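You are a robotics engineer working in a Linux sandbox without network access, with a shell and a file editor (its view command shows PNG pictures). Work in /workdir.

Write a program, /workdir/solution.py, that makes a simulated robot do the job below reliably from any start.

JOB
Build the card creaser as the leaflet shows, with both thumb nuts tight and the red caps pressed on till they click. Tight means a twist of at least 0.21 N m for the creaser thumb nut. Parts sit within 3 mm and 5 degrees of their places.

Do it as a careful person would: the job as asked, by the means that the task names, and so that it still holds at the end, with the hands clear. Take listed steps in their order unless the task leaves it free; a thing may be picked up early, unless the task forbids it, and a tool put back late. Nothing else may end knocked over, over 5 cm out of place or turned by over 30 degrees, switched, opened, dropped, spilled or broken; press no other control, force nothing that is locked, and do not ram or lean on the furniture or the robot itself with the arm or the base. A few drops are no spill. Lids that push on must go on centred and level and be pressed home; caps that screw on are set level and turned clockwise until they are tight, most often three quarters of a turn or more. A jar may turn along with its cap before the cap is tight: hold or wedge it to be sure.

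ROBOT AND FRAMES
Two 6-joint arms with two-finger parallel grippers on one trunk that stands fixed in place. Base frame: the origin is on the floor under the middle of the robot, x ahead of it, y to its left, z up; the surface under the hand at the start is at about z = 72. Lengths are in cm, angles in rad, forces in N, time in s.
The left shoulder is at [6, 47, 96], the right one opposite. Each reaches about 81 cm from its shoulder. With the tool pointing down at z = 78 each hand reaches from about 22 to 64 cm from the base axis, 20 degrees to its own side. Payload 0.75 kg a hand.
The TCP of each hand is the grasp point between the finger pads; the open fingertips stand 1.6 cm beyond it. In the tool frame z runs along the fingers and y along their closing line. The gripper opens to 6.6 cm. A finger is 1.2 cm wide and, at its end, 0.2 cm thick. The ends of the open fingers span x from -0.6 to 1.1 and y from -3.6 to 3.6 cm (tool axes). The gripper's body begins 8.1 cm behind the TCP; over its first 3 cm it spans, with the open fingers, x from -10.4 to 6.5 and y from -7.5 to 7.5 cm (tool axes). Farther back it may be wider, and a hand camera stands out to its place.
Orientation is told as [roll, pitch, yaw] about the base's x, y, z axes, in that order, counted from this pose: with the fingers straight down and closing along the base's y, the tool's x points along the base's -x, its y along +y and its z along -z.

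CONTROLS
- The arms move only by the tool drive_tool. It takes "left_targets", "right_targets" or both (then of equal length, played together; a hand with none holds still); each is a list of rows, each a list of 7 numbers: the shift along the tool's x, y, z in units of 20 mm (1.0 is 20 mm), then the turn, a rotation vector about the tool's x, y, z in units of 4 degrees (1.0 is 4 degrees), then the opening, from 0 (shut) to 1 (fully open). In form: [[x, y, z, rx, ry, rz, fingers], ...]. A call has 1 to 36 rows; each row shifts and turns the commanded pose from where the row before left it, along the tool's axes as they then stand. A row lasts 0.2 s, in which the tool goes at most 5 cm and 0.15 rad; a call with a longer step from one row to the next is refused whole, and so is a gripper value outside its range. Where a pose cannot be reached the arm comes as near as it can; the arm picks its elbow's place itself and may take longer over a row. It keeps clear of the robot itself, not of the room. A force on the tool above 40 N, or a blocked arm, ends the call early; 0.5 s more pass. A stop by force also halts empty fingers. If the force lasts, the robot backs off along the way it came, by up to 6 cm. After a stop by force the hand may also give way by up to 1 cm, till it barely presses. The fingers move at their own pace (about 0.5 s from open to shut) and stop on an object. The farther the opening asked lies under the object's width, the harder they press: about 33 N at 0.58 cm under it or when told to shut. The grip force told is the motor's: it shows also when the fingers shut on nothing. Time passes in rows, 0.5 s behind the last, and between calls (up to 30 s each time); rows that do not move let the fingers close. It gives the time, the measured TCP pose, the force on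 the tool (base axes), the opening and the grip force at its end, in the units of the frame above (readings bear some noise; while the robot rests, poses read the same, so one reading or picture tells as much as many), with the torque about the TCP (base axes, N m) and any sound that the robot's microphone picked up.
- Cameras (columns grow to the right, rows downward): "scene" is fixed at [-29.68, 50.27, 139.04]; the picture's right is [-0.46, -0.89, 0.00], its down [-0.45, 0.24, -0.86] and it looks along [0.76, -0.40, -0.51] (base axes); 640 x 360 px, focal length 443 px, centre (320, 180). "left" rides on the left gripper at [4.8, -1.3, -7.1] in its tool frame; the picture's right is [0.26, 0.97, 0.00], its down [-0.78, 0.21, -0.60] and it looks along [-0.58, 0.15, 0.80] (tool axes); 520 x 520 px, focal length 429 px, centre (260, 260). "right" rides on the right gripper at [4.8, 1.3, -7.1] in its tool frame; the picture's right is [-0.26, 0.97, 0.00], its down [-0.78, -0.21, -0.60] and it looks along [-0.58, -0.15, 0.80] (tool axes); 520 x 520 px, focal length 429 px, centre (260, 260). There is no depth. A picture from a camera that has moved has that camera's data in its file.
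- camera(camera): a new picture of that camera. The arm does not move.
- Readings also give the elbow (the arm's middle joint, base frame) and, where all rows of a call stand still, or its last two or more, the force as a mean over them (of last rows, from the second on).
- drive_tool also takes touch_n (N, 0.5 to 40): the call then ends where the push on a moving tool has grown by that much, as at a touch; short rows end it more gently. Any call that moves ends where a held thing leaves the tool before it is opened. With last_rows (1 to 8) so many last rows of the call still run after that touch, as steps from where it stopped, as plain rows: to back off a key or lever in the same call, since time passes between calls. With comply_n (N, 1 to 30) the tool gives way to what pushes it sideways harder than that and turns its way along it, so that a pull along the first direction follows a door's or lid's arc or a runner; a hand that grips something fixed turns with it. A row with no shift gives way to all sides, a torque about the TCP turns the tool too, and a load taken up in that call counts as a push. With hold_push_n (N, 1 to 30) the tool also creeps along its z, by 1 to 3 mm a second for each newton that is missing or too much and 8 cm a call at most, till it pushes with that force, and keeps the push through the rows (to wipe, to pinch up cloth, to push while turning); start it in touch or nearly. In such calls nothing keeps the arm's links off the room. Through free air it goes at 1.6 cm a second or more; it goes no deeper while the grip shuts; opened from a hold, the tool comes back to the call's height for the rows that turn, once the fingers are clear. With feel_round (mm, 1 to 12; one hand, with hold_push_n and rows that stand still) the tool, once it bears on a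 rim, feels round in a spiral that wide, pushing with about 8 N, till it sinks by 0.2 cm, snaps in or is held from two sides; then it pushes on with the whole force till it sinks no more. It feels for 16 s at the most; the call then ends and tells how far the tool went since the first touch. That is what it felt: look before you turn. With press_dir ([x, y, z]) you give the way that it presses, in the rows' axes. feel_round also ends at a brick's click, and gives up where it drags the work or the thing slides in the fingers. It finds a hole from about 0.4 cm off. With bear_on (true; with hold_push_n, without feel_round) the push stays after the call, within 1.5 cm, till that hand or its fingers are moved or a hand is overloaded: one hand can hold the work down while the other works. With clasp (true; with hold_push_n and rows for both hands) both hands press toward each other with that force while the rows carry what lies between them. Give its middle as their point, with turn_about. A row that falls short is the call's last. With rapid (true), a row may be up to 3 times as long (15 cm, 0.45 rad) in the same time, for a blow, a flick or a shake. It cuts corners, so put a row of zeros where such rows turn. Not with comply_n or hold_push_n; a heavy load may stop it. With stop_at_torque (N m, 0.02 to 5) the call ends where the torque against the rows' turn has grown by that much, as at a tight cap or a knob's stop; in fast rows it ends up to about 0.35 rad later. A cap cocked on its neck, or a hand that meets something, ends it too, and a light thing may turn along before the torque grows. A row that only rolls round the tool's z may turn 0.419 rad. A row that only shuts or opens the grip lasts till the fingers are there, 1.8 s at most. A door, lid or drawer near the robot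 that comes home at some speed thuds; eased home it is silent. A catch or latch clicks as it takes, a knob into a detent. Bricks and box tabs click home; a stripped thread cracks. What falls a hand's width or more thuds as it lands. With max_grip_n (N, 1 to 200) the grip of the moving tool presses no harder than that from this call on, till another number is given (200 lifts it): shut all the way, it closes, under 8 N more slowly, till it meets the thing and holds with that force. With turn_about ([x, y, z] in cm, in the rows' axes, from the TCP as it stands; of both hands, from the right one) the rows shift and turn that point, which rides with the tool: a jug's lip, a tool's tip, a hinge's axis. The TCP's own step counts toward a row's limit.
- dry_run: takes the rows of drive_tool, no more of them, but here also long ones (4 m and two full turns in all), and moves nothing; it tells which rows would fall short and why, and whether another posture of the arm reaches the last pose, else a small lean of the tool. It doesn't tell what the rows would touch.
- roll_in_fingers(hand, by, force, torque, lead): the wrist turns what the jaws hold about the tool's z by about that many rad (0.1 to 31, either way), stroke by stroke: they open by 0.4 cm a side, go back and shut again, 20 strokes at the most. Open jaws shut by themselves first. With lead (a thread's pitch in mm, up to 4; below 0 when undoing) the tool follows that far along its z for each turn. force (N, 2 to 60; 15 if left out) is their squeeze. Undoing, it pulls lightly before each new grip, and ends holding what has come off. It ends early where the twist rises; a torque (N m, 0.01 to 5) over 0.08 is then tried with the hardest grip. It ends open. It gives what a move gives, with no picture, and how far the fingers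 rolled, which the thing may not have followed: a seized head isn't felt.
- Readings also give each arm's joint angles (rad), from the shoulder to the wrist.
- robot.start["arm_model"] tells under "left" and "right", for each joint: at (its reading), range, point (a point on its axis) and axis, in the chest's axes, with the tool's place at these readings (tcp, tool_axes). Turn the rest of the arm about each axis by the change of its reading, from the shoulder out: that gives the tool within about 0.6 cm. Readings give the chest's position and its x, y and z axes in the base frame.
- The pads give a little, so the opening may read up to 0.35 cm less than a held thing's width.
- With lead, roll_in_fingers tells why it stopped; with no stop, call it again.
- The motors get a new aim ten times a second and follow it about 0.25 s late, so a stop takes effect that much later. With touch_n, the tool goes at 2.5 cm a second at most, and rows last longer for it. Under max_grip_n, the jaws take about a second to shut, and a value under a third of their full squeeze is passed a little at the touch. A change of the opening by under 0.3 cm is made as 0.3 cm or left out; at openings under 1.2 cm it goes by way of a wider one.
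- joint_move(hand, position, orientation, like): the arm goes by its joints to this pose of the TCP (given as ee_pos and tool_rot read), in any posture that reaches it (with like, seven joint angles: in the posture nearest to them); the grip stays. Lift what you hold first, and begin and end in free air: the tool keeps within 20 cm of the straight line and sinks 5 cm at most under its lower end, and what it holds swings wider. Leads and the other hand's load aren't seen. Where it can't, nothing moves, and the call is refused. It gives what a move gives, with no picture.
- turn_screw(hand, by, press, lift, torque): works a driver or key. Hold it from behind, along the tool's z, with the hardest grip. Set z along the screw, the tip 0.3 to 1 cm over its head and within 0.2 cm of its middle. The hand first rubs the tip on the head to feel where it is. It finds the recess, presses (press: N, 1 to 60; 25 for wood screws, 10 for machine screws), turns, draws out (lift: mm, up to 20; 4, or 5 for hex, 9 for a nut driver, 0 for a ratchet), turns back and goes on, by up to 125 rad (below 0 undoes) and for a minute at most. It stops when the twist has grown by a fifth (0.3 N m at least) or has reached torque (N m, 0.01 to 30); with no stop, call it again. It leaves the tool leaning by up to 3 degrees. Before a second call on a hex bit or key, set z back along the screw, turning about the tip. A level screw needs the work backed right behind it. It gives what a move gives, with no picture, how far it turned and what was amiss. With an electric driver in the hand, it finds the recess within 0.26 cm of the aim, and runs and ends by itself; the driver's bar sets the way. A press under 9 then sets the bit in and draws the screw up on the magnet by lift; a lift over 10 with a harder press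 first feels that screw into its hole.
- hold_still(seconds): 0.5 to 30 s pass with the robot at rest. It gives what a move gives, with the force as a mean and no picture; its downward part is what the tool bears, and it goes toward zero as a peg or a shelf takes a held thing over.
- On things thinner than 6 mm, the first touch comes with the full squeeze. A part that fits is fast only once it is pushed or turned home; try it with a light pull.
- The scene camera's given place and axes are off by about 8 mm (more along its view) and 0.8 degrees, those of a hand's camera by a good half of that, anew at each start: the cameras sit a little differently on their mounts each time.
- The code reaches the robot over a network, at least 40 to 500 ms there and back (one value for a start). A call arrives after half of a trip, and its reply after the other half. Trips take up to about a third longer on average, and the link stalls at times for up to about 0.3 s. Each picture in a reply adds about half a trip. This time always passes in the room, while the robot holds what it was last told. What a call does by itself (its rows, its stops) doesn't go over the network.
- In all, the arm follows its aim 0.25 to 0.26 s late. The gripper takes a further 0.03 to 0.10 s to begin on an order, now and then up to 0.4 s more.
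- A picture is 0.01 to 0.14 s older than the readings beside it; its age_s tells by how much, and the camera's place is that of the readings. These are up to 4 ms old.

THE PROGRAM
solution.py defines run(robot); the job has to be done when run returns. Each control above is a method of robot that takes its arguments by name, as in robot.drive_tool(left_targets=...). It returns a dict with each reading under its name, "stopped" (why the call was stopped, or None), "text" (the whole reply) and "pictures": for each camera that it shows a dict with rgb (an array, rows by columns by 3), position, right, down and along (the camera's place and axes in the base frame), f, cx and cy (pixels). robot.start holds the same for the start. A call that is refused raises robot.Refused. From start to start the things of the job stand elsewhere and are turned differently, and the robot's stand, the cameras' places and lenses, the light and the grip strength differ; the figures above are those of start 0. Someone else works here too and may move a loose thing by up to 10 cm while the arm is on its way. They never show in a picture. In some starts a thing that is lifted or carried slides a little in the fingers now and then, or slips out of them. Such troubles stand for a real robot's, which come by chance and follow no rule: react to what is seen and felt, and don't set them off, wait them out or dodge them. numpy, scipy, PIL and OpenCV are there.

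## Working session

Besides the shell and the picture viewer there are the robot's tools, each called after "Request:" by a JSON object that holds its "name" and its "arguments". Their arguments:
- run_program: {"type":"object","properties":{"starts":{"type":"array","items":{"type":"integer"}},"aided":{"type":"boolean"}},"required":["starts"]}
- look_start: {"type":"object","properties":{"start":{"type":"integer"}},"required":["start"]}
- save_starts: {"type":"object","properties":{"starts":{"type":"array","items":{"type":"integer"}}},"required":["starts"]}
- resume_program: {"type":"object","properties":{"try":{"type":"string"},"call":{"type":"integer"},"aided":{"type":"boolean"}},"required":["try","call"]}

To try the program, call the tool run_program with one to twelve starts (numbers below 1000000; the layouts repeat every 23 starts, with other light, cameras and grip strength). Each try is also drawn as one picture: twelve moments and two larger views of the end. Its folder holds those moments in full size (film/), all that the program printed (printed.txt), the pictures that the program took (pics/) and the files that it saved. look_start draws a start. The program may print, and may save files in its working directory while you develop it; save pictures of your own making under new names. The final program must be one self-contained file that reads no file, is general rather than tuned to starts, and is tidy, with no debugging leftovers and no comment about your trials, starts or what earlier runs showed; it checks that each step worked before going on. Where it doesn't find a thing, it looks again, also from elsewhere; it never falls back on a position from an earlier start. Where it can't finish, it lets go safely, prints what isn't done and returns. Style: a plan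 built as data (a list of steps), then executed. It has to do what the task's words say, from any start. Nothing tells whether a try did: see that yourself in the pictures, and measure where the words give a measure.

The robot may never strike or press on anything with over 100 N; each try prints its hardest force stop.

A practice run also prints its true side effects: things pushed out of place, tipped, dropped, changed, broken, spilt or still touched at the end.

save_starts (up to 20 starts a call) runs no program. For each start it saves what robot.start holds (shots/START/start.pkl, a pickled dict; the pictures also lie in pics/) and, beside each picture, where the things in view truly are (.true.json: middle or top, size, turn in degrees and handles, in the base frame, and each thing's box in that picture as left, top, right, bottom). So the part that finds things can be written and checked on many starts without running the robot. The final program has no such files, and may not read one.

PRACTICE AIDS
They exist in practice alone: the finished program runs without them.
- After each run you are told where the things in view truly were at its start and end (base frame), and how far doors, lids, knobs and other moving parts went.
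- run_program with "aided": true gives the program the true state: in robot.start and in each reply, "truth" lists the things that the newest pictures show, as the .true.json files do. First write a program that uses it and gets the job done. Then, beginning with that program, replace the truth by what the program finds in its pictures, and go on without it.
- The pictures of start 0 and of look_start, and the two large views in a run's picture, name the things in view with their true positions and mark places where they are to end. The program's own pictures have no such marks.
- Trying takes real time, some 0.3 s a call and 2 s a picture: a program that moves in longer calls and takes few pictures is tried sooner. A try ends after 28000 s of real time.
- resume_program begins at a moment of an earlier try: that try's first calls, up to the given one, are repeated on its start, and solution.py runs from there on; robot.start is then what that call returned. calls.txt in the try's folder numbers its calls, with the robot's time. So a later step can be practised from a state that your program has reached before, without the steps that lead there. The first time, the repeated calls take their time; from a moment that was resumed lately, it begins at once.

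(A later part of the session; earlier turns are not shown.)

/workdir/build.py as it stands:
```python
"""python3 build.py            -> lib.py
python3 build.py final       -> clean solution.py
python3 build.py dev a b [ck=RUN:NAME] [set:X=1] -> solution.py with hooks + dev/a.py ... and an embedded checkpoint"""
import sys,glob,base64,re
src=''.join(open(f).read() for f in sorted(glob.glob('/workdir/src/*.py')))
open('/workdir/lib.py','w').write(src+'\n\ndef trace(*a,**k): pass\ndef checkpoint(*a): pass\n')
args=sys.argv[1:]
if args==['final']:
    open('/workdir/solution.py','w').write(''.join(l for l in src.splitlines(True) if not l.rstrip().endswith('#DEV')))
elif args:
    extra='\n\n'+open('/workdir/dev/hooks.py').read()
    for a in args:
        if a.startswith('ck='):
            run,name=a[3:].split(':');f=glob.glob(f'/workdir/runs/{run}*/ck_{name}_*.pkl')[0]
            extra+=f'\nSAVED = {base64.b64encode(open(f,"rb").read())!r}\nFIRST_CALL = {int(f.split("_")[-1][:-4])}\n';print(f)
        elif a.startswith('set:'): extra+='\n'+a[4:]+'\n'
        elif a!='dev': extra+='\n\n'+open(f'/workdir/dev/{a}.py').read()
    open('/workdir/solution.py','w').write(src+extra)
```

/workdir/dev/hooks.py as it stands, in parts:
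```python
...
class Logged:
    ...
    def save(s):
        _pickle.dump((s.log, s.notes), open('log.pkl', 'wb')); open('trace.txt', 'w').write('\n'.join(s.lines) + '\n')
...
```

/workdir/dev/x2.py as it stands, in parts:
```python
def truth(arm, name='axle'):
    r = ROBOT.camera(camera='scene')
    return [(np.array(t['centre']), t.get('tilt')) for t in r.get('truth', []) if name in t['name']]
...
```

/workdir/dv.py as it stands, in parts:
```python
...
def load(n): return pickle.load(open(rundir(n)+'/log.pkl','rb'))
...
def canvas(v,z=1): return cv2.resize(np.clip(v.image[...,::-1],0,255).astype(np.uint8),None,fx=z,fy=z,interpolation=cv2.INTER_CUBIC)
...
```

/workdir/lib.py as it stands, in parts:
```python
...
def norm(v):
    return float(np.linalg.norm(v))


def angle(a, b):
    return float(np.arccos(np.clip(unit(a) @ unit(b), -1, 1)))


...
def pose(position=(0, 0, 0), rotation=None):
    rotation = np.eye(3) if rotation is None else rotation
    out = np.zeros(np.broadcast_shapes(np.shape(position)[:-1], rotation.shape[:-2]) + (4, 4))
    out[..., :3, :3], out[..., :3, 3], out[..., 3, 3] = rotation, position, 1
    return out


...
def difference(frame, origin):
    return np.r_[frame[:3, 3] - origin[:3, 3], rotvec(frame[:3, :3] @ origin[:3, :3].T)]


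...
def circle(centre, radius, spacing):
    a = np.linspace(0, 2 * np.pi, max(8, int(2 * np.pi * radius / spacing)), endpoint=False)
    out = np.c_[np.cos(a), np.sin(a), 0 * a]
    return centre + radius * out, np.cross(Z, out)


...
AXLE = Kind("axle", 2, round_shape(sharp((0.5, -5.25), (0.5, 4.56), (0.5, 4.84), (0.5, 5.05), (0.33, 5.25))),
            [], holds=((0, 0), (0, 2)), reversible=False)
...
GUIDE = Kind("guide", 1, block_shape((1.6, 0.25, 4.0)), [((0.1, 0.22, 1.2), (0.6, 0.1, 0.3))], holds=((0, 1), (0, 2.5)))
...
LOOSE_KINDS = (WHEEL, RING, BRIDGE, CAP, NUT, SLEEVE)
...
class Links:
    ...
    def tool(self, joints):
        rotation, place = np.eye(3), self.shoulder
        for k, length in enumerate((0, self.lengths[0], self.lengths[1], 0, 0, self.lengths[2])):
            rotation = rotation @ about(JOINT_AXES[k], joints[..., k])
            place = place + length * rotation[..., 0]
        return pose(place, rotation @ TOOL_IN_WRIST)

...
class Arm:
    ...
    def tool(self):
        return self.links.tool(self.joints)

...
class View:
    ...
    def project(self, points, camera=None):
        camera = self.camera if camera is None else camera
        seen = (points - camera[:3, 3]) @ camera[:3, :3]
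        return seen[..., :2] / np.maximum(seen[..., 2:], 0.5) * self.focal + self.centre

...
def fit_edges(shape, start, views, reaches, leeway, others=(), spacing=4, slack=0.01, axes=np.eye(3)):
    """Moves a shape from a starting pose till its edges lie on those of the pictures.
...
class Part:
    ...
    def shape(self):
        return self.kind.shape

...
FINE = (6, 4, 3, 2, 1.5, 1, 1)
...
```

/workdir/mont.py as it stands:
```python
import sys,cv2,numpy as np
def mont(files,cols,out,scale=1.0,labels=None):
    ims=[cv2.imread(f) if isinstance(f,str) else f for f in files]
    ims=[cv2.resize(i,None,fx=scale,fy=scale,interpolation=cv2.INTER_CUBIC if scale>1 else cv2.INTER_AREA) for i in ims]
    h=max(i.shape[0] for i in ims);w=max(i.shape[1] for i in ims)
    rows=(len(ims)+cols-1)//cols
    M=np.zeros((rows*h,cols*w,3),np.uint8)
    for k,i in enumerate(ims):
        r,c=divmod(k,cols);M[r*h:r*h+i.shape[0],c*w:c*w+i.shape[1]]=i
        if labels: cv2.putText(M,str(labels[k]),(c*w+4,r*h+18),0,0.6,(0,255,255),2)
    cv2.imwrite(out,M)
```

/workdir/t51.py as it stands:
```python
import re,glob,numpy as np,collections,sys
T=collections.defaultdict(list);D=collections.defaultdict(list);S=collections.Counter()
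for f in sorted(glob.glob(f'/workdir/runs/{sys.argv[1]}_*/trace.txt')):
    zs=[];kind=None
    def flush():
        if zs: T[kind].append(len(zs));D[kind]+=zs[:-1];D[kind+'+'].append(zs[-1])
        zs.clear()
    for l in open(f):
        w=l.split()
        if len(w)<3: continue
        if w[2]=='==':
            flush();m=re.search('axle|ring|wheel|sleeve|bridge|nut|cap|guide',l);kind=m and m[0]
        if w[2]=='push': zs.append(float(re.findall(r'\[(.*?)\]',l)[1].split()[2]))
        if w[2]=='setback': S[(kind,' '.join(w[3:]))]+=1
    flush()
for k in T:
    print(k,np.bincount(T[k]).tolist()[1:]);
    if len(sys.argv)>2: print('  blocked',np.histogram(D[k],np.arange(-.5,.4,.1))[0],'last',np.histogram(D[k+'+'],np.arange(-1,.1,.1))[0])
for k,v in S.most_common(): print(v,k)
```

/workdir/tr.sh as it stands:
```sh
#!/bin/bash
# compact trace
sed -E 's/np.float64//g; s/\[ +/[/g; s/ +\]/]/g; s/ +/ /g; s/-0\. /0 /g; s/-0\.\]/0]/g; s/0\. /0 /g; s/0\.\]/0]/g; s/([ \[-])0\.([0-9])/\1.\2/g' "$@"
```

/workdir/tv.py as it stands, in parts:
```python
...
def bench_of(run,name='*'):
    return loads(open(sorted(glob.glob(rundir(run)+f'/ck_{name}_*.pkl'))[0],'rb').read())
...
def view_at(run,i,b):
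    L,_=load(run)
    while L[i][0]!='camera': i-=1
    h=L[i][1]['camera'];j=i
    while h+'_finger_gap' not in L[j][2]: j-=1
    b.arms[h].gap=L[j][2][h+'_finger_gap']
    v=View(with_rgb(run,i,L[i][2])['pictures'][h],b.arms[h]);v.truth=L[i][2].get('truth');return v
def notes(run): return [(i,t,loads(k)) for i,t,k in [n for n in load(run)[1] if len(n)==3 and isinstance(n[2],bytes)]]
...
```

```bash
cd /workdir; ./tr.sh runs/041_start59/trace.txt | head -32 | cut -c1-140; echo; ./tr.sh runs/041_start62/trace.txt | awk '$1>=1195 && $1<=1250' | cut -c1-140; echo;  ./tr.sh runs/041_start69/trace.txt | awk '$1>=1140 && $1<=1175' | grep -v twist | cut -c1-140
```

```text
83 165s == left axle .00 right .14 1
87 187s examine axle .63 [-.13 .06 -.46 .05 .13 0]
90 192s examine axle .59 [-.05 .02 -.11 .01 .02 0]
94 201s at pick [0 .01 -.1 0 0 0] [.6 .4 -2.3]
95 202s gripped .87 32.70 [-.3 .09 -.63 0 0 0]
98 207s held .87 .60 260 [-.33 0 1.41 .01 -.17 0]
101 211s held .87 .76 194 [-.05 -.02 3.51 .04 -.27 0]
101 211s seat .14 1.35 .00 .00 16.20
104 220s held .87 .78 208 [-.55 -.16 2.39 0 .01 0]
104 220s seat .13 1.35 .00 .00 15.54
107 224s held .87 .81 203 [-.13 .01 .03 .02 -.01 .01]
107 224s creaser .72 210 [-.03 .02 0 0 0 0]
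113 237s push 0 [0 -.05 .32 -.01] [-.05 -.08 -.51 -.01 .01 -.01] [-1.7 -.6 .7]
114 239s lowered [-.08 -.06 -.03 0 .01 0] [2.1 1.7 1.] 0
115 241s seated [-.15 -.14 -.33 0 .01 0] [1.8 1.8 .7]
122 253s creaser .80 234 [0 .02 0 0 0 0]
122 253s check .73 138 .00 1.00 [-.03 -.04 -.03 0 0 0]
125 260s creaser .87 379 [.01 .01 .01 0 0 0]
125 260s check .05 126 .00 1.00 [.02 -.07 0 .02 .01 0]
128 266s creaser .79 253 [-.04 .05 .01 0 0 0]
128 266s check .22 128 .14 1.00 [-.06 -.01 .02 0 0 0]
132 276s creaser .74 280 [.04 -.03 -.01 0 0 0]
132 276s check .04 129 .00 1.00 [-.03 -.02 0 .01 -.01 0]
132 276s setback the axle hasn't come to its place
135 283s locate .86 163 [-.01 .01 .01 0 0 0]
144 298s Traceback (most recent call last):
 File "solution.py", line 2179, in run
 if not SAVED: return _run(robot)
 ~~~~^^^^^^^
 File "solution.py", line 2115, in run
 builder.carry_out(step)
 ~~~~~~~~~~~~~~~~~^^^^^^

1197 3031s press 3 [-.03 0 -.07 .02 0 0] [0 -.1 11.1]
1198 3033s ! drive_tool None ['snap']
1198 3033s press 6 [-.14 -.02 -.17 .02 0 0] [-2.3 .9 13.2]
1203 3041s creaser .89 263 [-.02 -.02 -.01 0 0 0]
1203 3041s check .82 62 .68 .69 [-.05 -.09 0 .01 .02 0]
1203 3041s == right cap .99 right 29.32 1
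1208 3058s examine cap .99 [0 .04 .01 .05 .05 0]
1211 3064s rethink .99 [.04 -.04 .06 -.05 .05 -2.62]
1214 3074s examine cap .99 [.11 -.04 .09 -.05 -.04 0]
1216 3079s at pick [-.1 .07 0 0 0 0] [.9 -.4 1.5]
1217 3080s gripped 1.87 32.70 [.01 .09 .08 0 0 0]
1220 3086s held 1.87 .85 85 [-.02 0 -.07 -.01 .03 .01]
1220 3086s seat .51 .70 .00 .00 31.19
1223 3096s held 1.87 .90 85 [0 0 .01 0 0 0]
1223 3096s creaser .90 213 [.03 -.01 .01 0 0 0]
1230 3115s push 0 [.09 .01 .36 -.01] [-.04 .07 -.7 0 -.01 0] [-.9 -1.5 1.9]
1231 3117s seated [-.05 .04 -.04 -.01 -.01 0] [-1.6 -2.8 6.4]
1237 3127s creaser .85 195 [.06 0 0 0 0 0]
1237 3127s check .97 34 .94 .67 [.05 .01 .15 0 -.01 0]
1241 3142s creaser .91 435 [-.03 .03 .01 0 0 0]
1241 3142s check .97 25 .83 .57 [.01 .06 .2 0 0 0]
1244 3148s creaser .88 417 [-.04 .01 .02 0 0 0]
1244 3148s check .96 32 .84 .56 [-.02 -.03 .25 -.01 0 0]
1248 3160s creaser .79 335 [.02 .08 .02 0 0 0]
1248 3160s check .97 32 .86 .69 [.1 .08 .18 0 0 0]
1248 3160s setback the cap hasn't come to its place

1140 2726s placed .72 255 [-.91 7.71 8.96]
1147 2737s placed .69 255 [-.94 7.71 8.95]
1164 2761s creaser .14 129 [.02 .03 0 0 0 0]
1164 2761s check .11 129 .09 .29 [.11 -.05 -.13 0 -.02 0]
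1167 2766s creaser .17 258 [-.22 .03 -.01 0 0 0]
1167 2766s check .82 88 .83 .53 [-.61 .29 -.08 .01 -.01 0]
1170 2772s creaser .15 238 [.1 .03 0 0 0 0]
1170 2772s check .22 84 .26 .30 [-.14 -.02 -.04 0 -.02 0]
1173 2780s creaser .31 395 [0 .14 -.01 0 0 .01]
1173 2780s check .38 91 .43 .22 [.03 -.1 .25 .01 .05 0]
1173 2780s setback the nut hasn't come to its place
```

```bash
cd /workdir && cat tv.py
```

```text
"""offline viewing of traced fits: python3 tv.py RUN call[:zoom] ..."""
from lib import *
import lib,io,sys
from dv import *
def loads(b):
    class U(pickle.Unpickler):
        def persistent_load(s,n): return getattr(lib,n,None)
    return U(io.BytesIO(b)).load()
def bench_of(run,name='*'):
    return loads(open(sorted(glob.glob(rundir(run)+f'/ck_{name}_*.pkl'))[0],'rb').read())
def first_call(run):
    return int(open(rundir(run)+'/calls.txt').read().split('\n')[-2].split()[0])-len(load(run)[0])+1
def view_at(run,i,b):
    L,_=load(run)
    while L[i][0]!='camera': i-=1
    h=L[i][1]['camera'];j=i
    while h+'_finger_gap' not in L[j][2]: j-=1
    b.arms[h].gap=L[j][2][h+'_finger_gap']
    v=View(with_rgb(run,i,L[i][2])['pictures'][h],b.arms[h]);v.truth=L[i][2].get('truth');return v
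def notes(run): return [(i,t,loads(k)) for i,t,k in [n for n in load(run)[1] if len(n)==3 and isinstance(n[2],bytes)]]
if __name__=='__main__':
    run=sys.argv[1];b=bench_of(run);N=notes(run);ims=[];off=first_call(run);lab=[]
    for a in sys.argv[2:]:
        i=int(a.split(':')[0])-off;v=view_at(run,i,b);im=canvas(v);z=float(a.split(':')[1]) if ':' in a else 1
        items=[(k['shape'],k['pose']) for j,t,k in N if j==i and 'shape' in k]
        im=overlay(v,items,z)
        if z>1:
            c=(v.project(items[0][1][:3,3]) if items else v.centre)*z;c=np.clip(c,260,520*z-260).astype(int);im=im[c[1]-260:c[1]+260,c[0]-260:c[0]+260]
        ims.append(im);lab.append(a)
    mont(ims,min(3,len(ims)),'v/a.png',1,lab)
```

```bash
cd /workdir && export OMP_NUM_THREADS=1 && python3 build.py && python3 tv.py 041_start59 87 90 98 101 104 107 && python3 - <<'EOF'
from tv import *
run='041_start59';L,_=load(run);b=bench_of(run)
for i in (87,90,98,101,104,107,122):
    v=view_at(run,i,b)
    print(i,[(np.round(t['middle'],1).tolist()) for t in v.truth if 'axle' in t.get('name',t.get('thing','')) and 'steel' in str(t)], 'tool',v.tool[:3,3].round(1),v.tool[:3,2].round(2))
for j,t,k in notes(run):
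    if t in('held','examine'): print(j,t,k['pose'][:3,3].round(2),k['pose'][:3,2].round(2))
EOF
```

```text
Traceback (most recent call last):
  File "<stdin>", line 5, in <module>
KeyError: 'middle'
```

View /workdir/v/a.png

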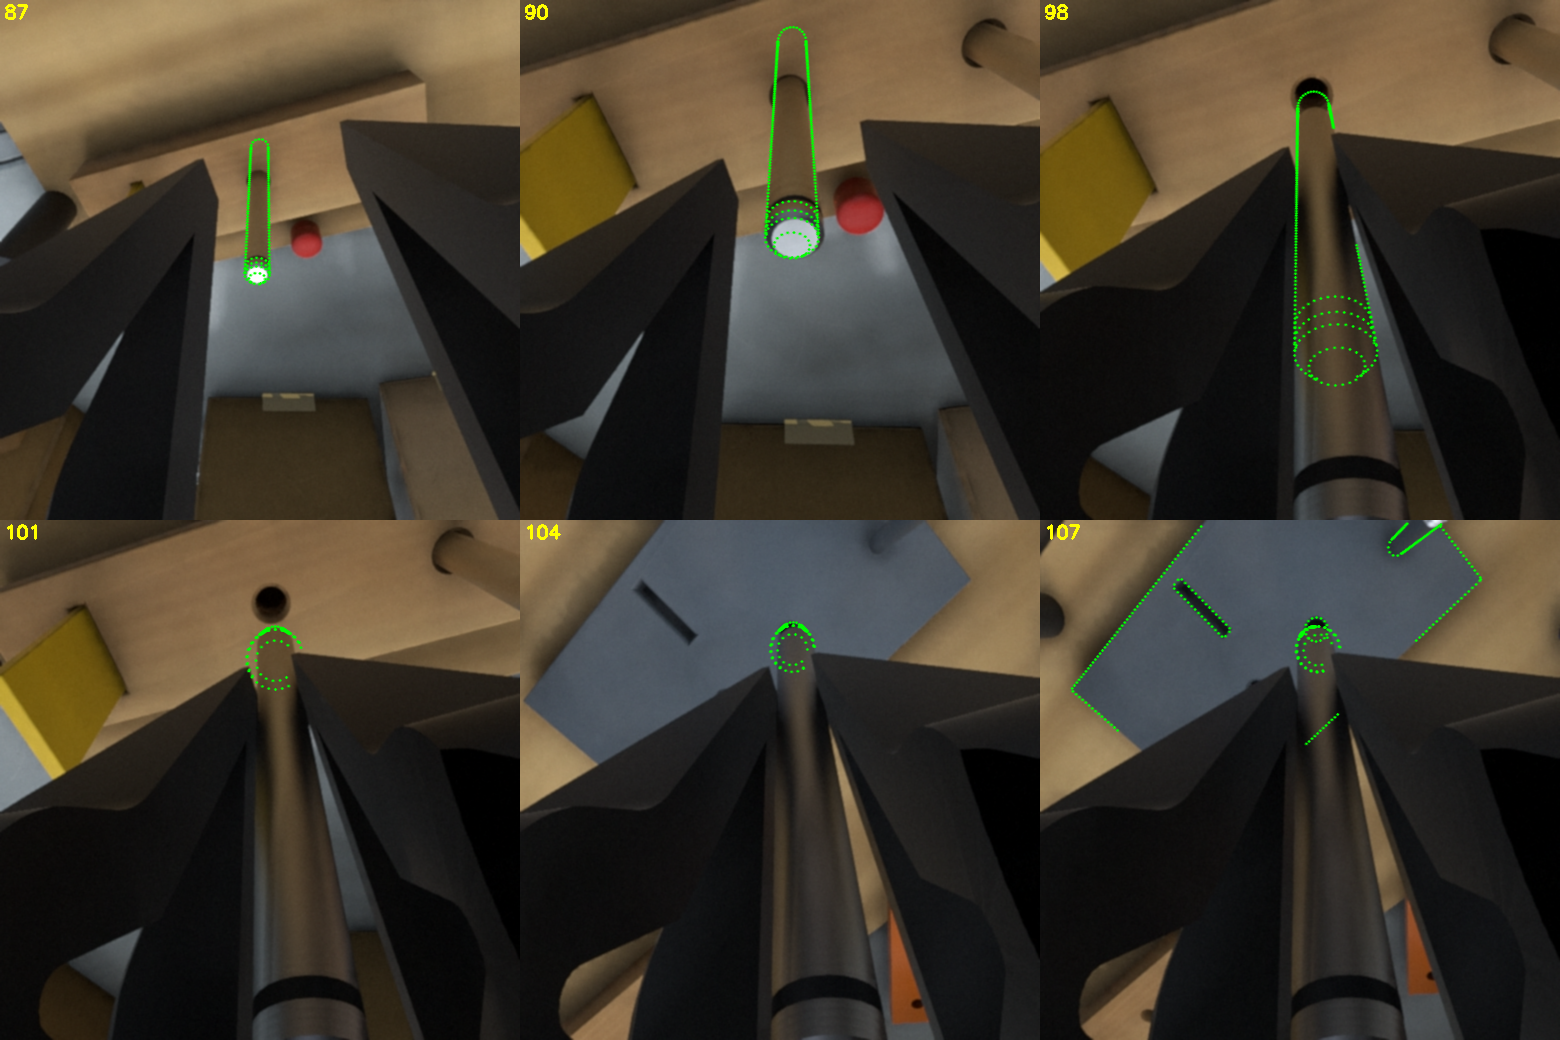

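```bash
cd /workdir && export OMP_NUM_THREADS=1 && cat t53.py; python3 - <<'EOF'
from tv import *
run='041_start59';L,_=load(run);b=bench_of(run)
print(view_at(run,98,b).truth[0])
EOF
./tr.sh runs/041_start69/trace.txt | awk '$1>=890 && $1<=1165' | grep -E "placed|stroke|check|creaser|==|push|seated" | cut -c1-120;./tr.sh runs/041_start69/trace.txt | awk '$1>=1120 && $1<=1165' | grep -E "twist" | cut -c1-120
```

```text
"""summary of held fits vs truth per kind"""
from t52 import *
import collections
R=collections.defaultdict(list)
for run in sys.argv[1:]:
    b,C=cases(run)
    for i,kind,v,ih,first,old in C:
        arm=v.arm;arm.held=Part(kind,v.tool@ih);arm.in_hand=ih if first else last;arm.gap=v.gap
        b.parts=[arm.held];tr=[];lib.trace=lambda *a,**k:tr.append(a)
        bad=''
        try: b.measure_held(arm,v)
        except Setback as e: bad='SETBACK'
        prev=arm.in_hand if first else last
        last=arm.in_hand;t=truth_in_hand(v,kind,(v.tool@ih)[:3,3])
        d=difference(last,ih);dd=difference(last,prev);do=difference(last,old)
        R[kind.name].append(np.r_[tr[0][2],tr[0][3],d[:3],d[4],do[:3]])
        if bad or norm(d[:3])>0.6 or norm(dd[:3])>0.15 or tr[0][2]<0.5 or norm(do[:3])>0.2:
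            print(run[-2:],i,kind.name,'%.2f %d'%tr[0][2:4],bad,'new',d[[0,1,2,4]].round(2),'old',difference(old,ih)[[0,1,2,4]].round(2),'step',dd[:3].round(2),'vs truth',None if t is None else (arm.held.centre-t).round(1))
for k,v in R.items():
    v=np.array(v);print(k,len(v),'med',np.median(v,0).round(2),'sd',v.std(0).round(2))
{'name': 'steel axle', 'centre': [56.0, -31.5, 79.0], 'size': [1.0, 1.0, 10.5], 'yaw': -90.0, 'tilt': 0, 'foot_top_z': [73.8, 84.3]}
893 2186s placed .66 249 [-.1 7.44 9.68]
902 2204s placed .71 255 [-.12 7.46 9.65]
910 2221s placed .70 255 [-.13 7.45 9.63]
920 2245s placed .70 255 [-.18 7.48 9.57]
931 2269s placed .74 256 [-.19 7.48 9.56]
942 2292s placed .69 255 [-.23 7.52 9.51]
953 2318s placed .70 255 [-.3 7.53 9.47]
961 2334s placed .69 255 [-.46 7.58 9.45]
969 2352s placed .68 255 [-.47 7.57 9.4]
980 2376s placed .71 255 [-.46 7.56 9.38]
991 2402s placed .70 256 [-.52 7.6 9.32]
1002 2429s placed .70 258 [-.54 7.57 9.33]
1013 2454s placed .72 250 [-.58 7.61 9.3]
1024 2479s placed .72 259 [-.65 7.6 9.26]
1031 2494s placed .72 259 [-.64 7.59 9.23]
1040 2511s placed .70 256 [-.64 7.62 9.2]
1053 2539s placed .70 257 [-.66 7.62 9.16]
1066 2567s placed .69 255 [-.73 7.67 9.1]
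1079 2595s placed .73 256 [-.75 7.65 9.09]
1092 2623s placed .72 258 [-.76 7.64 9.06]
1105 2653s placed .72 256 [-.8 7.68 9.02]
1118 2681s placed .69 255 [-.88 7.67 9.01]
1131 2709s placed .71 256 [-.9 7.67 9.]
1140 2726s placed .72 255 [-.91 7.71 8.96]
1147 2737s placed .69 255 [-.94 7.71 8.95]
1164 2761s creaser .14 129 [.02 .03 0 0 0 0]
1164 2761s check .11 129 .09 .29 [.11 -.05 -.13 0 -.02 0]
1124 2696s twist 9 .04 2.83 .09 [7.5 8.2 -.1]
1125 2698s twist 9 .00 2.83 .17 [3.4 3.5 -4.4]
1126 2700s twist 9 .02 2.83 .24 [-.3 -.4 .2]
1127 2702s twist 9 .06 2.83 .33 [-.9 -1.8 -.5]
1133 2713s twist 9 .05 2.83 .04 [4.9 4.4 -.5]
1134 2715s twist 9 .03 2.83 .12 [4.5 5.1 .9]
1135 2717s twist 9 .04 2.83 .17 [-6.7 -8.6 .4]
1136 2719s twist 9 .13 2.83 .25 [-4.8 -6.3 -.4]
1143 2732s twist 9 .27 2.83 .05 [.6 .6 -5.9]
1150 2741s twist 1 .28 2.88 .03 [8.1 6.5 .7]
1151 2742s twist 1 .28 2.91 .05 [-.8 -2.2 -6.6]
1152 2744s twist 1 .26 2.91 .06 [9.5 8.9 .1]
1153 2745s twist 1 .22 2.88 .06 [6.4 7.7 -1.5]
1154 2746s twist 1 .20 2.88 .02 [5.1 5. -3.3]
1155 2747s twist 1 .14 2.86 .07 [8.2 8.2 .8]
1156 2749s twist 1 .09 2.83 .12 [5.5 5.9 -2.6]
1157 2750s twist 1 .24 2.83 .15 [8.2 9. .5]
1158 2751s twist 1 .35 2.83 .18 [7.2 7.2 .3]
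1159 2753s twist 1 .44 2.83 .15 [5. 3.4 -3.8]
```

```bash
cd /workdir && ./tr.sh runs/041_start62/trace.txt | awk '$1>=560 && $1<=618' | cut -c1-120; echo; ./tr.sh runs/041_start68/trace.txt | awk '$1>=400 && $1<=470' | cut -c1-120;  ./tr.sh runs/041_start68/trace.txt | awk '$1>=470 && $1<=1300' | grep -E " tip |==|check|gripped|setback| seat " | cut -c1-120
```

```text
562 1374s examine sleeve .73 [-.05 .04 .11 .01 0 0]
565 1382s examine sleeve .79 [.14 -.06 .05 -.01 0 0]
568 1389s at pick [-.01 .02 -.09 0 .01 0] [-1.5 -.7 2.2]
569 1390s gripped 2.14 33.50 [.05 .03 .09 0 .01 0]
572 1396s held 2.14 .84 252 [.91 .02 .56 0 .3 0]
575 1400s held 2.14 .81 253 [.01 0 .01 0 .01 0]
575 1400s seat .31 9.85 .00 .00 22.20
579 1416s held 2.14 .84 252 [-.01 .01 -.01 0 -.01 0]
579 1416s creaser .96 99 [.01 -.01 0 0 0 0]
582 1421s creaser .73 208 [.01 0 0 0 0 0]
587 1434s push 0 [-.03 -.02 .28 0] [-.04 -.05 -.91 -.02 0 0] [-4.1 -5.1 .1]
588 1437s lowered [.57 -.24 6.86 0 0 -.01] [-.1 -1.2 2.6] 0
589 1440s lowered [1. -.39 4.91 0 -.01 -.01] [3.4 -.4 2.4] 0
590 1444s lowered [1.33 -.53 2.98 0 -.01 -.02] [3.2 -.5 2.6] 0
591 1448s lowered [1.28 -.62 1.08 0 -.01 -.03] [2.5 -.5 1.5] 0
592 1451s lowered [1.33 -.54 .32 .01 -.01 -.02] [2. -2.4 2.6] 0
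593 1454s lowered [1.35 -.5 .33 .01 -.01 -.03] [3.2 -1.4 7.3] 0
596 1465s lowered [1.35 -.49 .32 .01 -.01 -.02] [5.2 1.6 8.3] 1
599 1475s lowered [1.35 -.5 .3 .01 -.01 -.02] [2. -1.9 6.2] 2
607 1498s creaser .86 159 [0 .01 0 0 0 0]
607 1498s check .07 106 .06 .16 [-.03 0 -.02 0 -.01 0]
611 1512s creaser .85 151 [-.03 .02 -.01 0 0 0]
611 1512s check .18 103 .18 .07 [.11 .22 -.06 .05 -.06 0]
614 1519s creaser .88 295 [-.02 .02 0 0 0 0]
614 1519s check .10 88 .14 .04 [-.24 .42 -.09 -.07 -.03 0]
618 1531s creaser .77 214 [-.02 .08 .03 0 0 0]
618 1531s check .05 43 .01 .00 [.39 -.14 -.05 .03 .08 0]
618 1531s setback the sleeve hasn't come to its place

400 983s gripped 5.04 32.70 [.13 -.19 .02 0 -.01 0]
403 989s held 5.04 .58 444 [.07 -.03 -.05 .02 -.01 0]
403 989s seat .02 6.35 .00 .00 1.75
406 996s held 5.02 .55 431 [0 0 .26 -.01 .01 0]
406 996s creaser .88 160 [-.01 .03 0 0 0 0]
411 1009s push 0 [-.03 .06 .24 0] [-.11 .29 -.4 0 0 0] [.4 .7 .8]
412 1012s lowered [.18 -.12 4.22 -.01 -.01 0] [.5 -1.4 .5] 0
413 1015s lowered [.12 -.21 2.41 -.01 -.01 -.01] [1.4 -1.3 1.5] 0
414 1018s lowered [.06 -.16 .57 -.01 -.01 0] [1.5 -1. 2.] 0
415 1020s lowered [.11 -.09 .27 -.01 0 0] [-5.4 7. .4] 0
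421 1031s creaser .90 268 [.02 .04 -.01 0 0 0]
421 1031s check .73 209 .71 .87 [.24 -.28 -.03 -.02 -.01 0]
421 1031s tip 1 .42 149 [-.19 .4]
421 1031s == ring of layer 4 1.20 left 9.49 1
424 1040s examine ring 1.02 [.03 .01 .09 .06 .01 0]
427 1045s examine ring .96 [-.01 -.04 -.09 -.05 -.01 0]
430 1053s at pick [.02 -.1 -.02 0 -.01 0] [-4. .2 .1]
431 1054s gripped 2.62 33.10 [.08 -.09 .01 .01 -.01 0]
434 1060s held 2.62 .79 159 [.04 .1 -.06 -.01 .01 0]
434 1060s seat .43 4.91 .00 .00 9.82
439 1082s held 2.62 .82 163 [.01 0 -.02 .01 0 0]
439 1082s creaser .84 161 [0 -.02 0 0 0 0]
443 1096s push 0 [.02 .03 .17 -.01] [-.13 .29 .08 -.01 0 0] [-1.8 2.3 8.9]
447 1108s push 1 [-.02 .03 .28 0] [.02 .22 .07 -.02 0 0] [-1.1 .6 7.6]
454 1128s push 2 [-.15 -.03 .38 0] [-.13 .28 .08 -.02 0 0] [-3.9 3.6 6.7]
457 1133s held 2.62 .84 163 [0 0 -.01 0 0 0]
460 1142s push 3 [.03 .02 .31 0] [0 .23 .07 -.02 0 0] [-2.5 3.3 7.6]
467 1160s push 4 [.18 -.12 .38 0] [.07 -.08 .09 0 -.01 0] [-4. 4.8 6.3]
544 1368s setback the ring didn't go on
548 1380s seat .12 .00 0 .00 7.96
556 1403s == ring of layer 4 .30 left .00 1
565 1420s gripped 2.62 33.20 [.03 -.02 -.02 0 -.01 0]
568 1426s seat .29 4.91 .00 .50 2.83
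667 1701s setback the ring didn't go on
671 1714s seat .57 .00 0 .00 1.53
679 1737s == ring of layer 4 .54 left 10.00 1
688 1755s gripped 2.69 33.40 [.15 -.07 -.11 -.02 -.01 0]
691 1760s seat .40 4.91 .00 .50 12.23
789 2030s setback the ring didn't go on
793 2042s seat .58 .00 0 .50 11.67
802 2069s == ring of layer 4 .34 left .00 1
812 2089s gripped 2.69 33.10 [.03 -.03 -.09 -.01 -.01 -.01]
815 2094s seat .40 4.91 .00 .50 3.29
915 2365s setback the ring didn't go on
919 2378s seat .58 .00 0 .50 1.75
927 2401s == ring of layer 4 .90 left 20.00 1
937 2424s gripped 2.69 32.80 [.02 -.11 -.07 -.01 0 0]
940 2429s seat .46 4.91 .00 .50 20.03
1032 2688s setback the ring didn't go on
1036 2700s seat .47 .00 0 .50 17.51
1046 2730s == ring of layer 4 .81 right 20.00 1
1056 2758s gripped 2.64 33.30 [.26 .24 -.11 0 -.01 0]
1059 2763s seat .64 4.91 .00 .50 22.30
1148 3040s setback the ring didn't go on
1152 3054s seat .72 .00 0 .50 24.43
1162 3082s == ring of layer 4 .94 left 20.00 1
1175 3115s gripped 2.62 33.40 [-.17 -.25 -.03 0 0 0]
1178 3121s seat .43 4.91 .00 .50 17.98
1232 3284s check .98 23 .89 .85 [.09 -.16 .01 0 0 0]
1235 3288s check .91 74 .88 .91 [.05 -.16 .07 .01 .02 0]
1235 3288s tip 1 .68 97 [.09 -.06]
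1235 3288s == wheel of layer 4 .32 left 10.67 1
1244 3310s gripped 5.02 32.60 [-.03 -.04 -.07 0 .01 0]
1247 3315s seat .04 4.95 .00 .00 11.10
1276 3392s check .75 141 .70 .80 [.12 -.05 -.07 -.02 -.02 0]
1276 3392s tip -1 .64 149 [.19 -.14]
1276 3392s == ring of layer 5 2.17 left 3.44 1
1288 3420s gripped 2.62 32.90 [.04 -.1 0 -.01 -.01 0]
1291 3425s seat 2.38 3.51 .00 .50 41.87
```

```bash
cd /workdir && export OMP_NUM_THREADS=1 && python3 tv.py 041_start62 565 572 579 && cp v/a.png v/b.png && python3 tv.py 041_start68 421:2 439 1509 && python3 -c "
from PIL import Image
a,b=Image.open('v/b.png'),Image.open('v/a.png');c=Image.new('RGB',(a.width,a.height*2));c.paste(a,(0,0));c.paste(b,(0,a.height));c.save('v/a.png')"; ./tr.sh runs/041_start68/trace.txt | awk '$1>=1485 && $1<=1522' | cut -c1-120;  ./tr.sh runs/041_start62/trace.txt | awk '$1>=555 && $1<=562' | cut -c1-120
```

```text
1490 3940s creaser .79 318 [.01 0 -.01 0 0 0]
1490 3940s tip 1 .55 83 [0 .02]
1490 3940s tip -1 .61 79 [-.02 .04]
1490 3940s == bridge 1.73 left 20.23 1
1493 3946s examine bridge 1.03 [-.02 .02 .02 0 0 0]
1496 3950s examine bridge 1.00 [.01 0 -.02 0 0 0]
1501 3964s at pick [-.14 -.04 .12 0 0 0] [-6.3 5.4 2.6]
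1502 3966s gripped 3.34 32.70 [-.09 -.06 .14 0 0 0]
1505 3972s held 3.34 .93 412 [.01 -.12 -.04 .01 0 -.01]
1508 3976s held 3.34 .92 414 [0 0 0 0 0 0]
1508 3976s seat .26 2.74 .00 .00 20.09
1509 3979s ! drive_tool stopped in row 7 (left hand): the held thing left the tool; the commanded pose is now the measur
1509 3979s setback the bridge isn't in the fingers
1512 3984s locate .77 188 [.03 .04 -.01 0 0 0]
1521 4000s search bridge []
558 1356s creaser .86 230 [-.01 0 -.01 0 0 0]
558 1356s check .79 95 .51 .70 [.04 -.19 -.21 -.04 -.01 0]
558 1356s == right sleeve 3.46 right 50.18 1
562 1374s examine sleeve .73 [-.05 .04 .11 .01 0 0]
```

View /workdir/v/a.png

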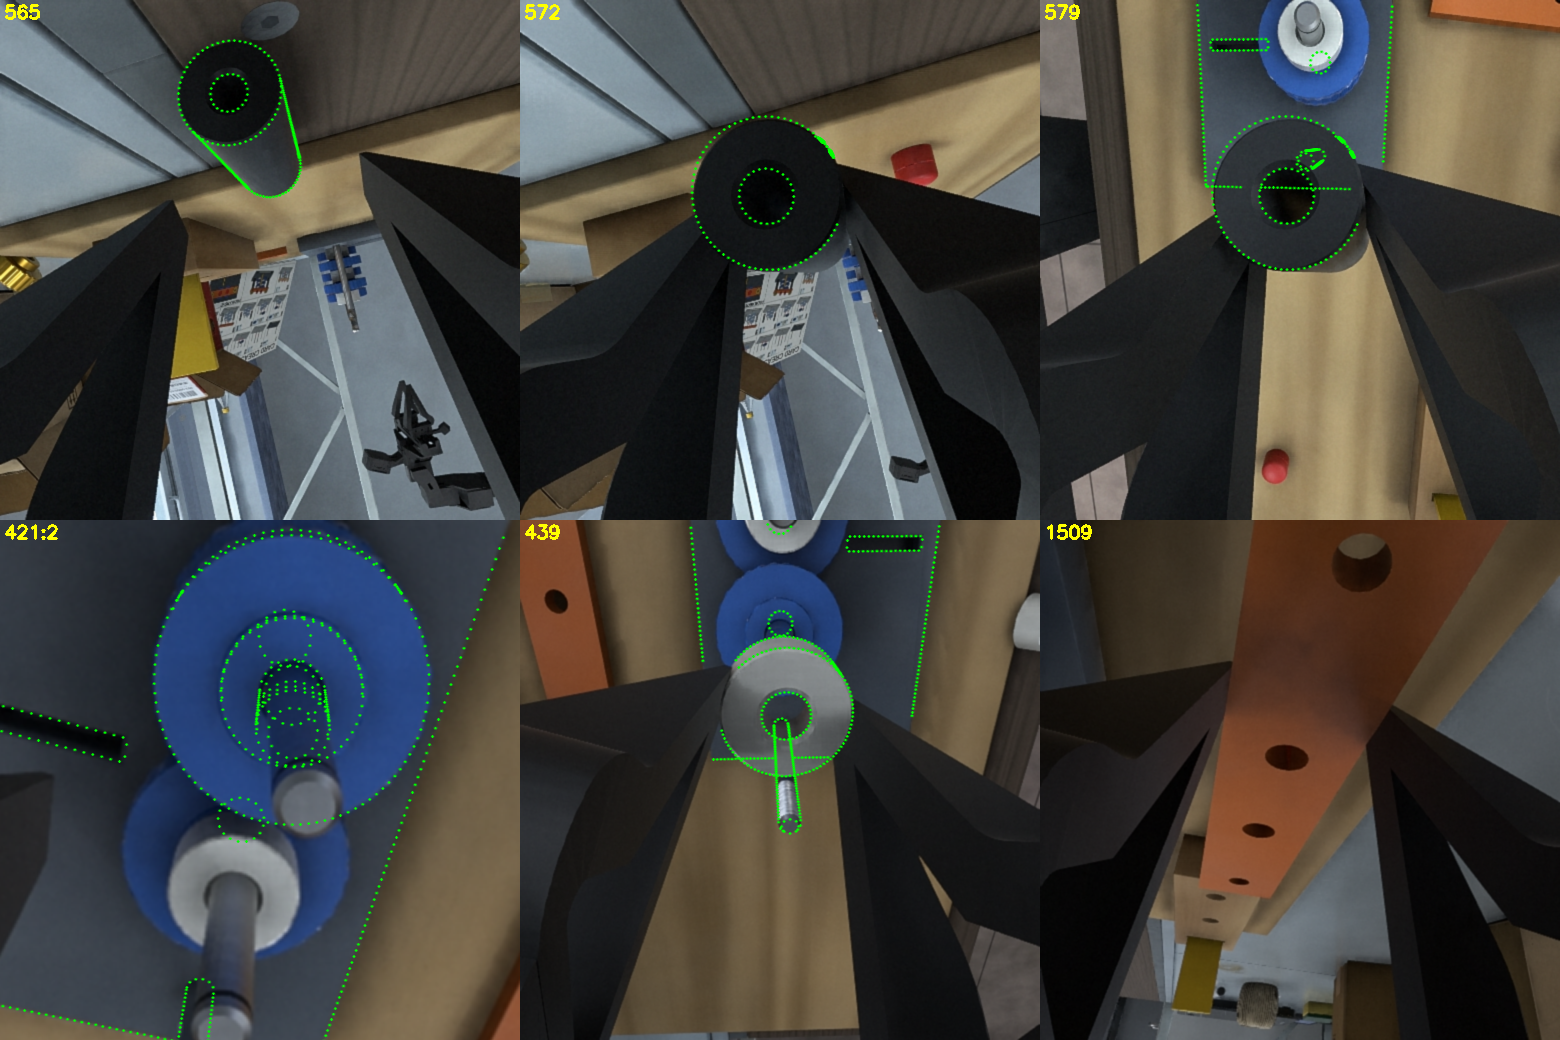

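```bash
cd /workdir && cat t52.py; cat dv.py | head -40
```

```text
"""held fits offline: chain from the pick's in_hand; compare with truth slide"""
from tv import *
import lib
def cases(run):
    b=bench_of(run,'stock');N=notes(run);L,_=load(run);first=True;out=[]
    kinds={tuple(k.shape.half):k for k in (AXLE,GUIDE,*LOOSE_KINDS)}
    for i,t,k in N:
        if t=='examine': first=True
        if t=='held':
            v=view_at(run,i,b);kind=kinds[tuple(k["shape"].half)]
            if first: ih=inverse(v.tool)@k['start']
            out.append((i,kind,v,ih,first,inverse(v.tool)@k['pose']));first=False
    return b,out
NAMES={'axle':'axle','guide':'guide','ring':'ring','wheel':'wheel','sleeve':'sleeve','bridge':'bridge','nut':'nut','cap':'cap'}
def truth_in_hand(v,kind,p):
    c=[np.array(x['centre']) for x in v.truth or [] if kind.name in x['name']]
    c=[x for x in c if norm(x-p)<4]
    return min(c,key=lambda x:norm(x-p)) if c else None
if __name__=='__main__':
  want=sys.argv[1].split(',')
  for run in sys.argv[2:]:
    b,C=cases(run)
    for i,kind,v,ih,first,old in C:
        if kind.name not in want: continue
        arm=v.arm;arm.held=Part(kind,v.tool@ih);arm.in_hand=ih if first else last;arm.gap=v.gap
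        b.parts=[arm.held];tr=[];lib.trace=lambda *a,**k:tr.append(a)
        try: b.measure_held(arm,v)
        except Setback as e: print(e)
        last=arm.in_hand;t=truth_in_hand(v,kind,(v.tool@ih)[:3,3])
        print(run[-2:],i,kind.name,'%.2f %d'%tr[0][2:4],'new',difference(last,ih).round(2),'old',difference(old,ih)[[0,2,4]].round(2),'vs truth',None if t is None else (arm.held.centre-t).round(1))
import pickle,glob,cv2,numpy as np,os
from mont import mont
np.set_printoptions(precision=3,suppress=True,linewidth=200)
def rundir(n): return glob.glob(f'/workdir/runs/{n}*')[0] if not os.path.isdir(f'/workdir/runs/{n}') else f'/workdir/runs/{n}'
def load(n): return pickle.load(open(rundir(n)+'/log.pkl','rb'))
import functools
@functools.cache
def picmap(n):
    L,_=load(n);fs=sorted((f for f in glob.glob(rundir(n)+'/pics/*.png') if not os.path.basename(f).startswith('000')),key=lambda f:int(os.path.basename(f).split('_')[0]))
    idx=[i for i,l in enumerate(L) if l[0]=='camera'];return dict(zip(idx,fs[len(fs)-len(idx):]))
def with_rgb(n,i,r):
    r=dict(r)
    if 'pictures' in r:
        r['pictures']={h:dict(p,rgb=cv2.imread(picmap(n)[i] if i else f'{rundir(n)}/pics/000_{h}.png')[...,::-1].copy()) for h,p in r['pictures'].items()}
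    return r
class Fake:
    def __init__(s,start): s.start=start
def canvas(v,z=1): return cv2.resize(np.clip(v.image[...,::-1],0,255).astype(np.uint8),None,fx=z,fy=z,interpolation=cv2.INTER_CUBIC)
def dots(im,px,z=1,col=(0,255,0),r=6):
    for u in (px+0.5)*z-0.5:
        if np.abs(u).max()<1e4: cv2.circle(im,(int(round(u[0]*8)),int(round(u[1]*8))),r,col,-1,cv2.LINE_AA,3)
    return im
def overlay(v,items,z=1,im=None,col=(0,255,0)):
    import lib
    im=canvas(v,z) if im is None else im
    for shape,place in items:
        p,*_=lib.visible_edges(shape,place,v,(),4)
        dots(im,v.project(p),z,col)
    return im
```

```bash
cd /workdir && export OMP_NUM_THREADS=1 && cat > t62.py <<'EOF'
"""held fits that changed much vs truth"""
from t52 import *
from multiprocessing import Pool
def one(run):
    b=bench_of(run,'stock');N=notes(run);L,_=load(run);out=[];kinds={tuple(k.shape.half):k for k in (AXLE,GUIDE,*LOOSE_KINDS)};n=0
    for i,t,k in N:
        if t!='held': continue
        n+=1;kind=kinds[tuple(k['shape'].half)];d=difference(k['pose'],k['start'])
        if norm(d[:3])>0.3 or angle(k['pose'][:3,2],k['start'][:3,2])>0.1:
            v=view_at(run,i,b);c=[x for x in v.truth or [] if kind.name in x['name'] and norm(np.array(x['centre'])-k['start'][:3,3])<4]
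            tl=lambda p:round(np.degrees(np.arccos(abs(p[2,2]))))
            f=fit_edges(kind.shape,k['start'],[v],(14,10,8)+FINE,(0.3,0.1,0.3,0.04,0.15,0.04),[],axes=v.tool[:3,:3])
            g=fit_edges(kind.shape,k['pose'],[v],(1.5,1),(0.3,0.1,0.3,0.04,0.15,0.04),[],axes=v.tool[:3,:3])
            out.append(f"{run[-2:]} {i} {kind.name} z start {k['start'][2,3]:.1f} null {f.pose[2,3]:.1f} fit {k['pose'][2,3]:.1f} true {c[0]['centre'][2] if c else None} | tilt {tl(k['start'])} {tl(f.pose)} {tl(k['pose'])} true {c[0]['tilt'] if c else None} | null {f.support:.2f}/{f.count} fit {g.support:.2f}/{g.count}")
    return out+[f'{run} {n} fits']
if __name__=='__main__':
  with Pool(2) as p:
    for o in p.imap(one,sorted(os.path.basename(r) for r in glob.glob('runs/041_*'))+['037_start48']): print('\n'.join(o))
EOF
python3 t62.py
```

```text
58 957 nut z start 88.5 null 88.6 fit 88.5 true None | tilt 1 4 8 true None | null 0.63/164 fit 0.71/156
041_start58 51 fits
59 98 axle z start 82.7 null 82.9 fit 81.3 true 83.2 | tilt 9 4 1 true 0 | null 0.53/320 fit 0.57/282
59 101 axle z start 82.8 null 82.7 fit 79.3 true 84.7 | tilt 1 3 16 true 0 | null 0.54/273 fit 0.77/235
59 104 axle z start 83.3 null 83.4 fit 80.9 true None | tilt 1 2 0 true None | null 0.64/229 fit 0.78/208
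041_start59 4 fits
60 506 wheel z start 77.8 null 77.4 fit 77.4 true 77.4 | tilt 0 1 1 true 0 | null 0.52/459 fit 0.52/459
60 538 ring z start 77.8 null 77.6 fit 77.5 true 77.5 | tilt 41 43 39 true 40 | null 0.65/216 fit 0.78/213
041_start60 52 fits
041_start61 53 fits
62 572 sleeve z start 77.2 null 77.1 fit 76.1 true 77.1 | tilt 90 90 73 true 90 | null 0.73/188 fit 0.85/251
62 643 sleeve z start 78.0 null 78.2 fit 78.1 true 78.1 | tilt 85 88 89 true 89 | null 0.40/241 fit 0.86/211
041_start62 47 fits
63 539 sleeve z start 80.8 null 80.5 fit 79.0 true 79.0 | tilt 0 4 0 true 0 | null 0.31/245 fit 0.85/225
041_start63 43 fits
64 307 ring z start 77.9 null 78.2 fit 78.2 true 77.7 | tilt 43 40 40 true 42 | null 0.78/190 fit 0.78/190
64 310 ring z start 78.1 null 77.8 fit 77.8 true 77.6 | tilt 40 42 40 true 41 | null 0.60/102 fit 0.63/178
041_start64 48 fits
65 324 ring z start 77.7 null 78.1 fit 78.1 true 77.6 | tilt 88 89 89 true 90 | null 0.71/127 fit 0.81/105
041_start65 28 fits
66 183 ring z start 77.7 null 77.7 fit 77.8 true 77.7 | tilt 1 1 10 true 0 | null 0.74/154 fit 0.76/196
66 191 ring z start 77.1 null 77.0 fit 77.0 true 77.1 | tilt 1 5 8 true 10 | null 0.64/199 fit 0.80/189
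66 216 ring z start 88.1 null 88.1 fit 88.2 true 88.1 | tilt 0 0 10 true 1 | null 0.75/141 fit 0.81/193
66 246 ring z start 77.1 null 77.4 fit 77.4 true 77.3 | tilt 2 2 2 true 1 | null 0.72/216 fit 0.72/216
66 404 ring z start 87.9 null 88.0 fit 88.0 true 87.9 | tilt 1 7 7 true 2 | null 0.88/160 fit 0.89/192
041_start66 51 fits
67 432 ring z start 77.3 null 77.4 fit 77.4 true 77.4 | tilt 11 1 1 true 1 | null 0.70/205 fit 0.70/205
041_start67 45 fits
041_start68 80 fits
69 784 bridge z start 75.7 null 75.9 fit 75.9 true 76.0 | tilt 1 6 6 true 1 | null 0.81/549 fit 0.81/549
69 787 bridge z start 88.9 null 88.9 fit 88.9 true 88.8 | tilt 1 1 1 true 7 | null 0.81/558 fit 0.81/555
69 807 bridge z start 85.6 null 85.4 fit 85.4 true 85.5 | tilt 1 5 5 true 6 | null 0.91/422 fit 0.91/422
69 866 nut z start 86.4 null 86.4 fit 86.4 true None | tilt 1 7 7 true None | null 0.70/166 fit 0.70/165
041_start69 95 fits
48 124 axle z start 82.9 null 82.7 fit 80.4 true 80.3 | tilt 1 6 1 true 1 | null 0.44/320 fit 0.78/264
48 364 wheel z start 88.2 null 87.3 fit 87.3 true 87.3 | tilt 1 3 3 true 3 | null 0.55/339 fit 0.54/339
48 490 ring z start 77.4 null 77.5 fit 77.5 true 77.3 | tilt 86 90 90 true 90 | null 0.82/206 fit 0.54/208
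48 1252 guide z start 81.4 null 81.6 fit 81.7 true 81.6 | tilt 0 1 1 true 0 | null 0.84/324 fit 0.83/321
037_start48 49 fits
```

```bash
cd /workdir && export OMP_NUM_THREADS=1 && python3 - <<'EOF'
from tv import *
ims=[]
for run,i in (('041_start59',138),('041_start59',144),('041_start68',1515),('041_start65',579),('041_start65',617),('041_start69',1212)):
    b=bench_of(run);v=view_at(run,i,b);im=canvas(v)
    for p in {'041_start65':[(65.2,-4.2,72.7),(48.5,-46,74.4)],'041_start69':[(59.38,-39.78,74.65)]}.get(run,[]):
        u=v.project(np.array(p));cv2.circle(im,tuple(int(x) for x in u),25,(0,255,0),1)
    ims.append(cv2.resize(im,(440,440)))
mont(ims,3,'v/a.png',1,['59','59','68','65','65','69'])
EOF
python3 t51.py 041 | tail -20
```

```text
bridge [5, 1, 0, 1, 2]
nut [14, 2, 0, 1, 0, 0, 0, 0, 0, 0, 0, 0, 0, 0, 0, 7]
cap [7, 2, 2, 4, 0, 0, 0, 0, 0, 1]
guide [7]
13 ('ring', "the ring isn't where it was")
8 ('cap', 'no cap was found that the arms can bring to its place')
7 ('bridge', 'no bridge was found that the arms can bring to its place')
7 ('nut', "the nut didn't go on")
6 ('ring', "the ring didn't go on")
3 ('cap', 'the cap lies otherwise than it seemed to')
3 ('ring', "the ring can't be put anywhere as it is held")
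1 ('wheel', "the wheel isn't in the fingers")
1 ('axle', "the axle hasn't come to its place")
1 ('wheel', "the wheel isn't where it was")
1 ('sleeve', "the sleeve hasn't come to its place")
1 ('cap', "the cap hasn't come to its place")
1 ('ring', 'the ring lies otherwise than it seemed to')
1 ('ring', 'the left arm found no free way')
1 ('bridge', "the bridge isn't in the fingers")
1 ('nut', "the nut hasn't come to its place")
```

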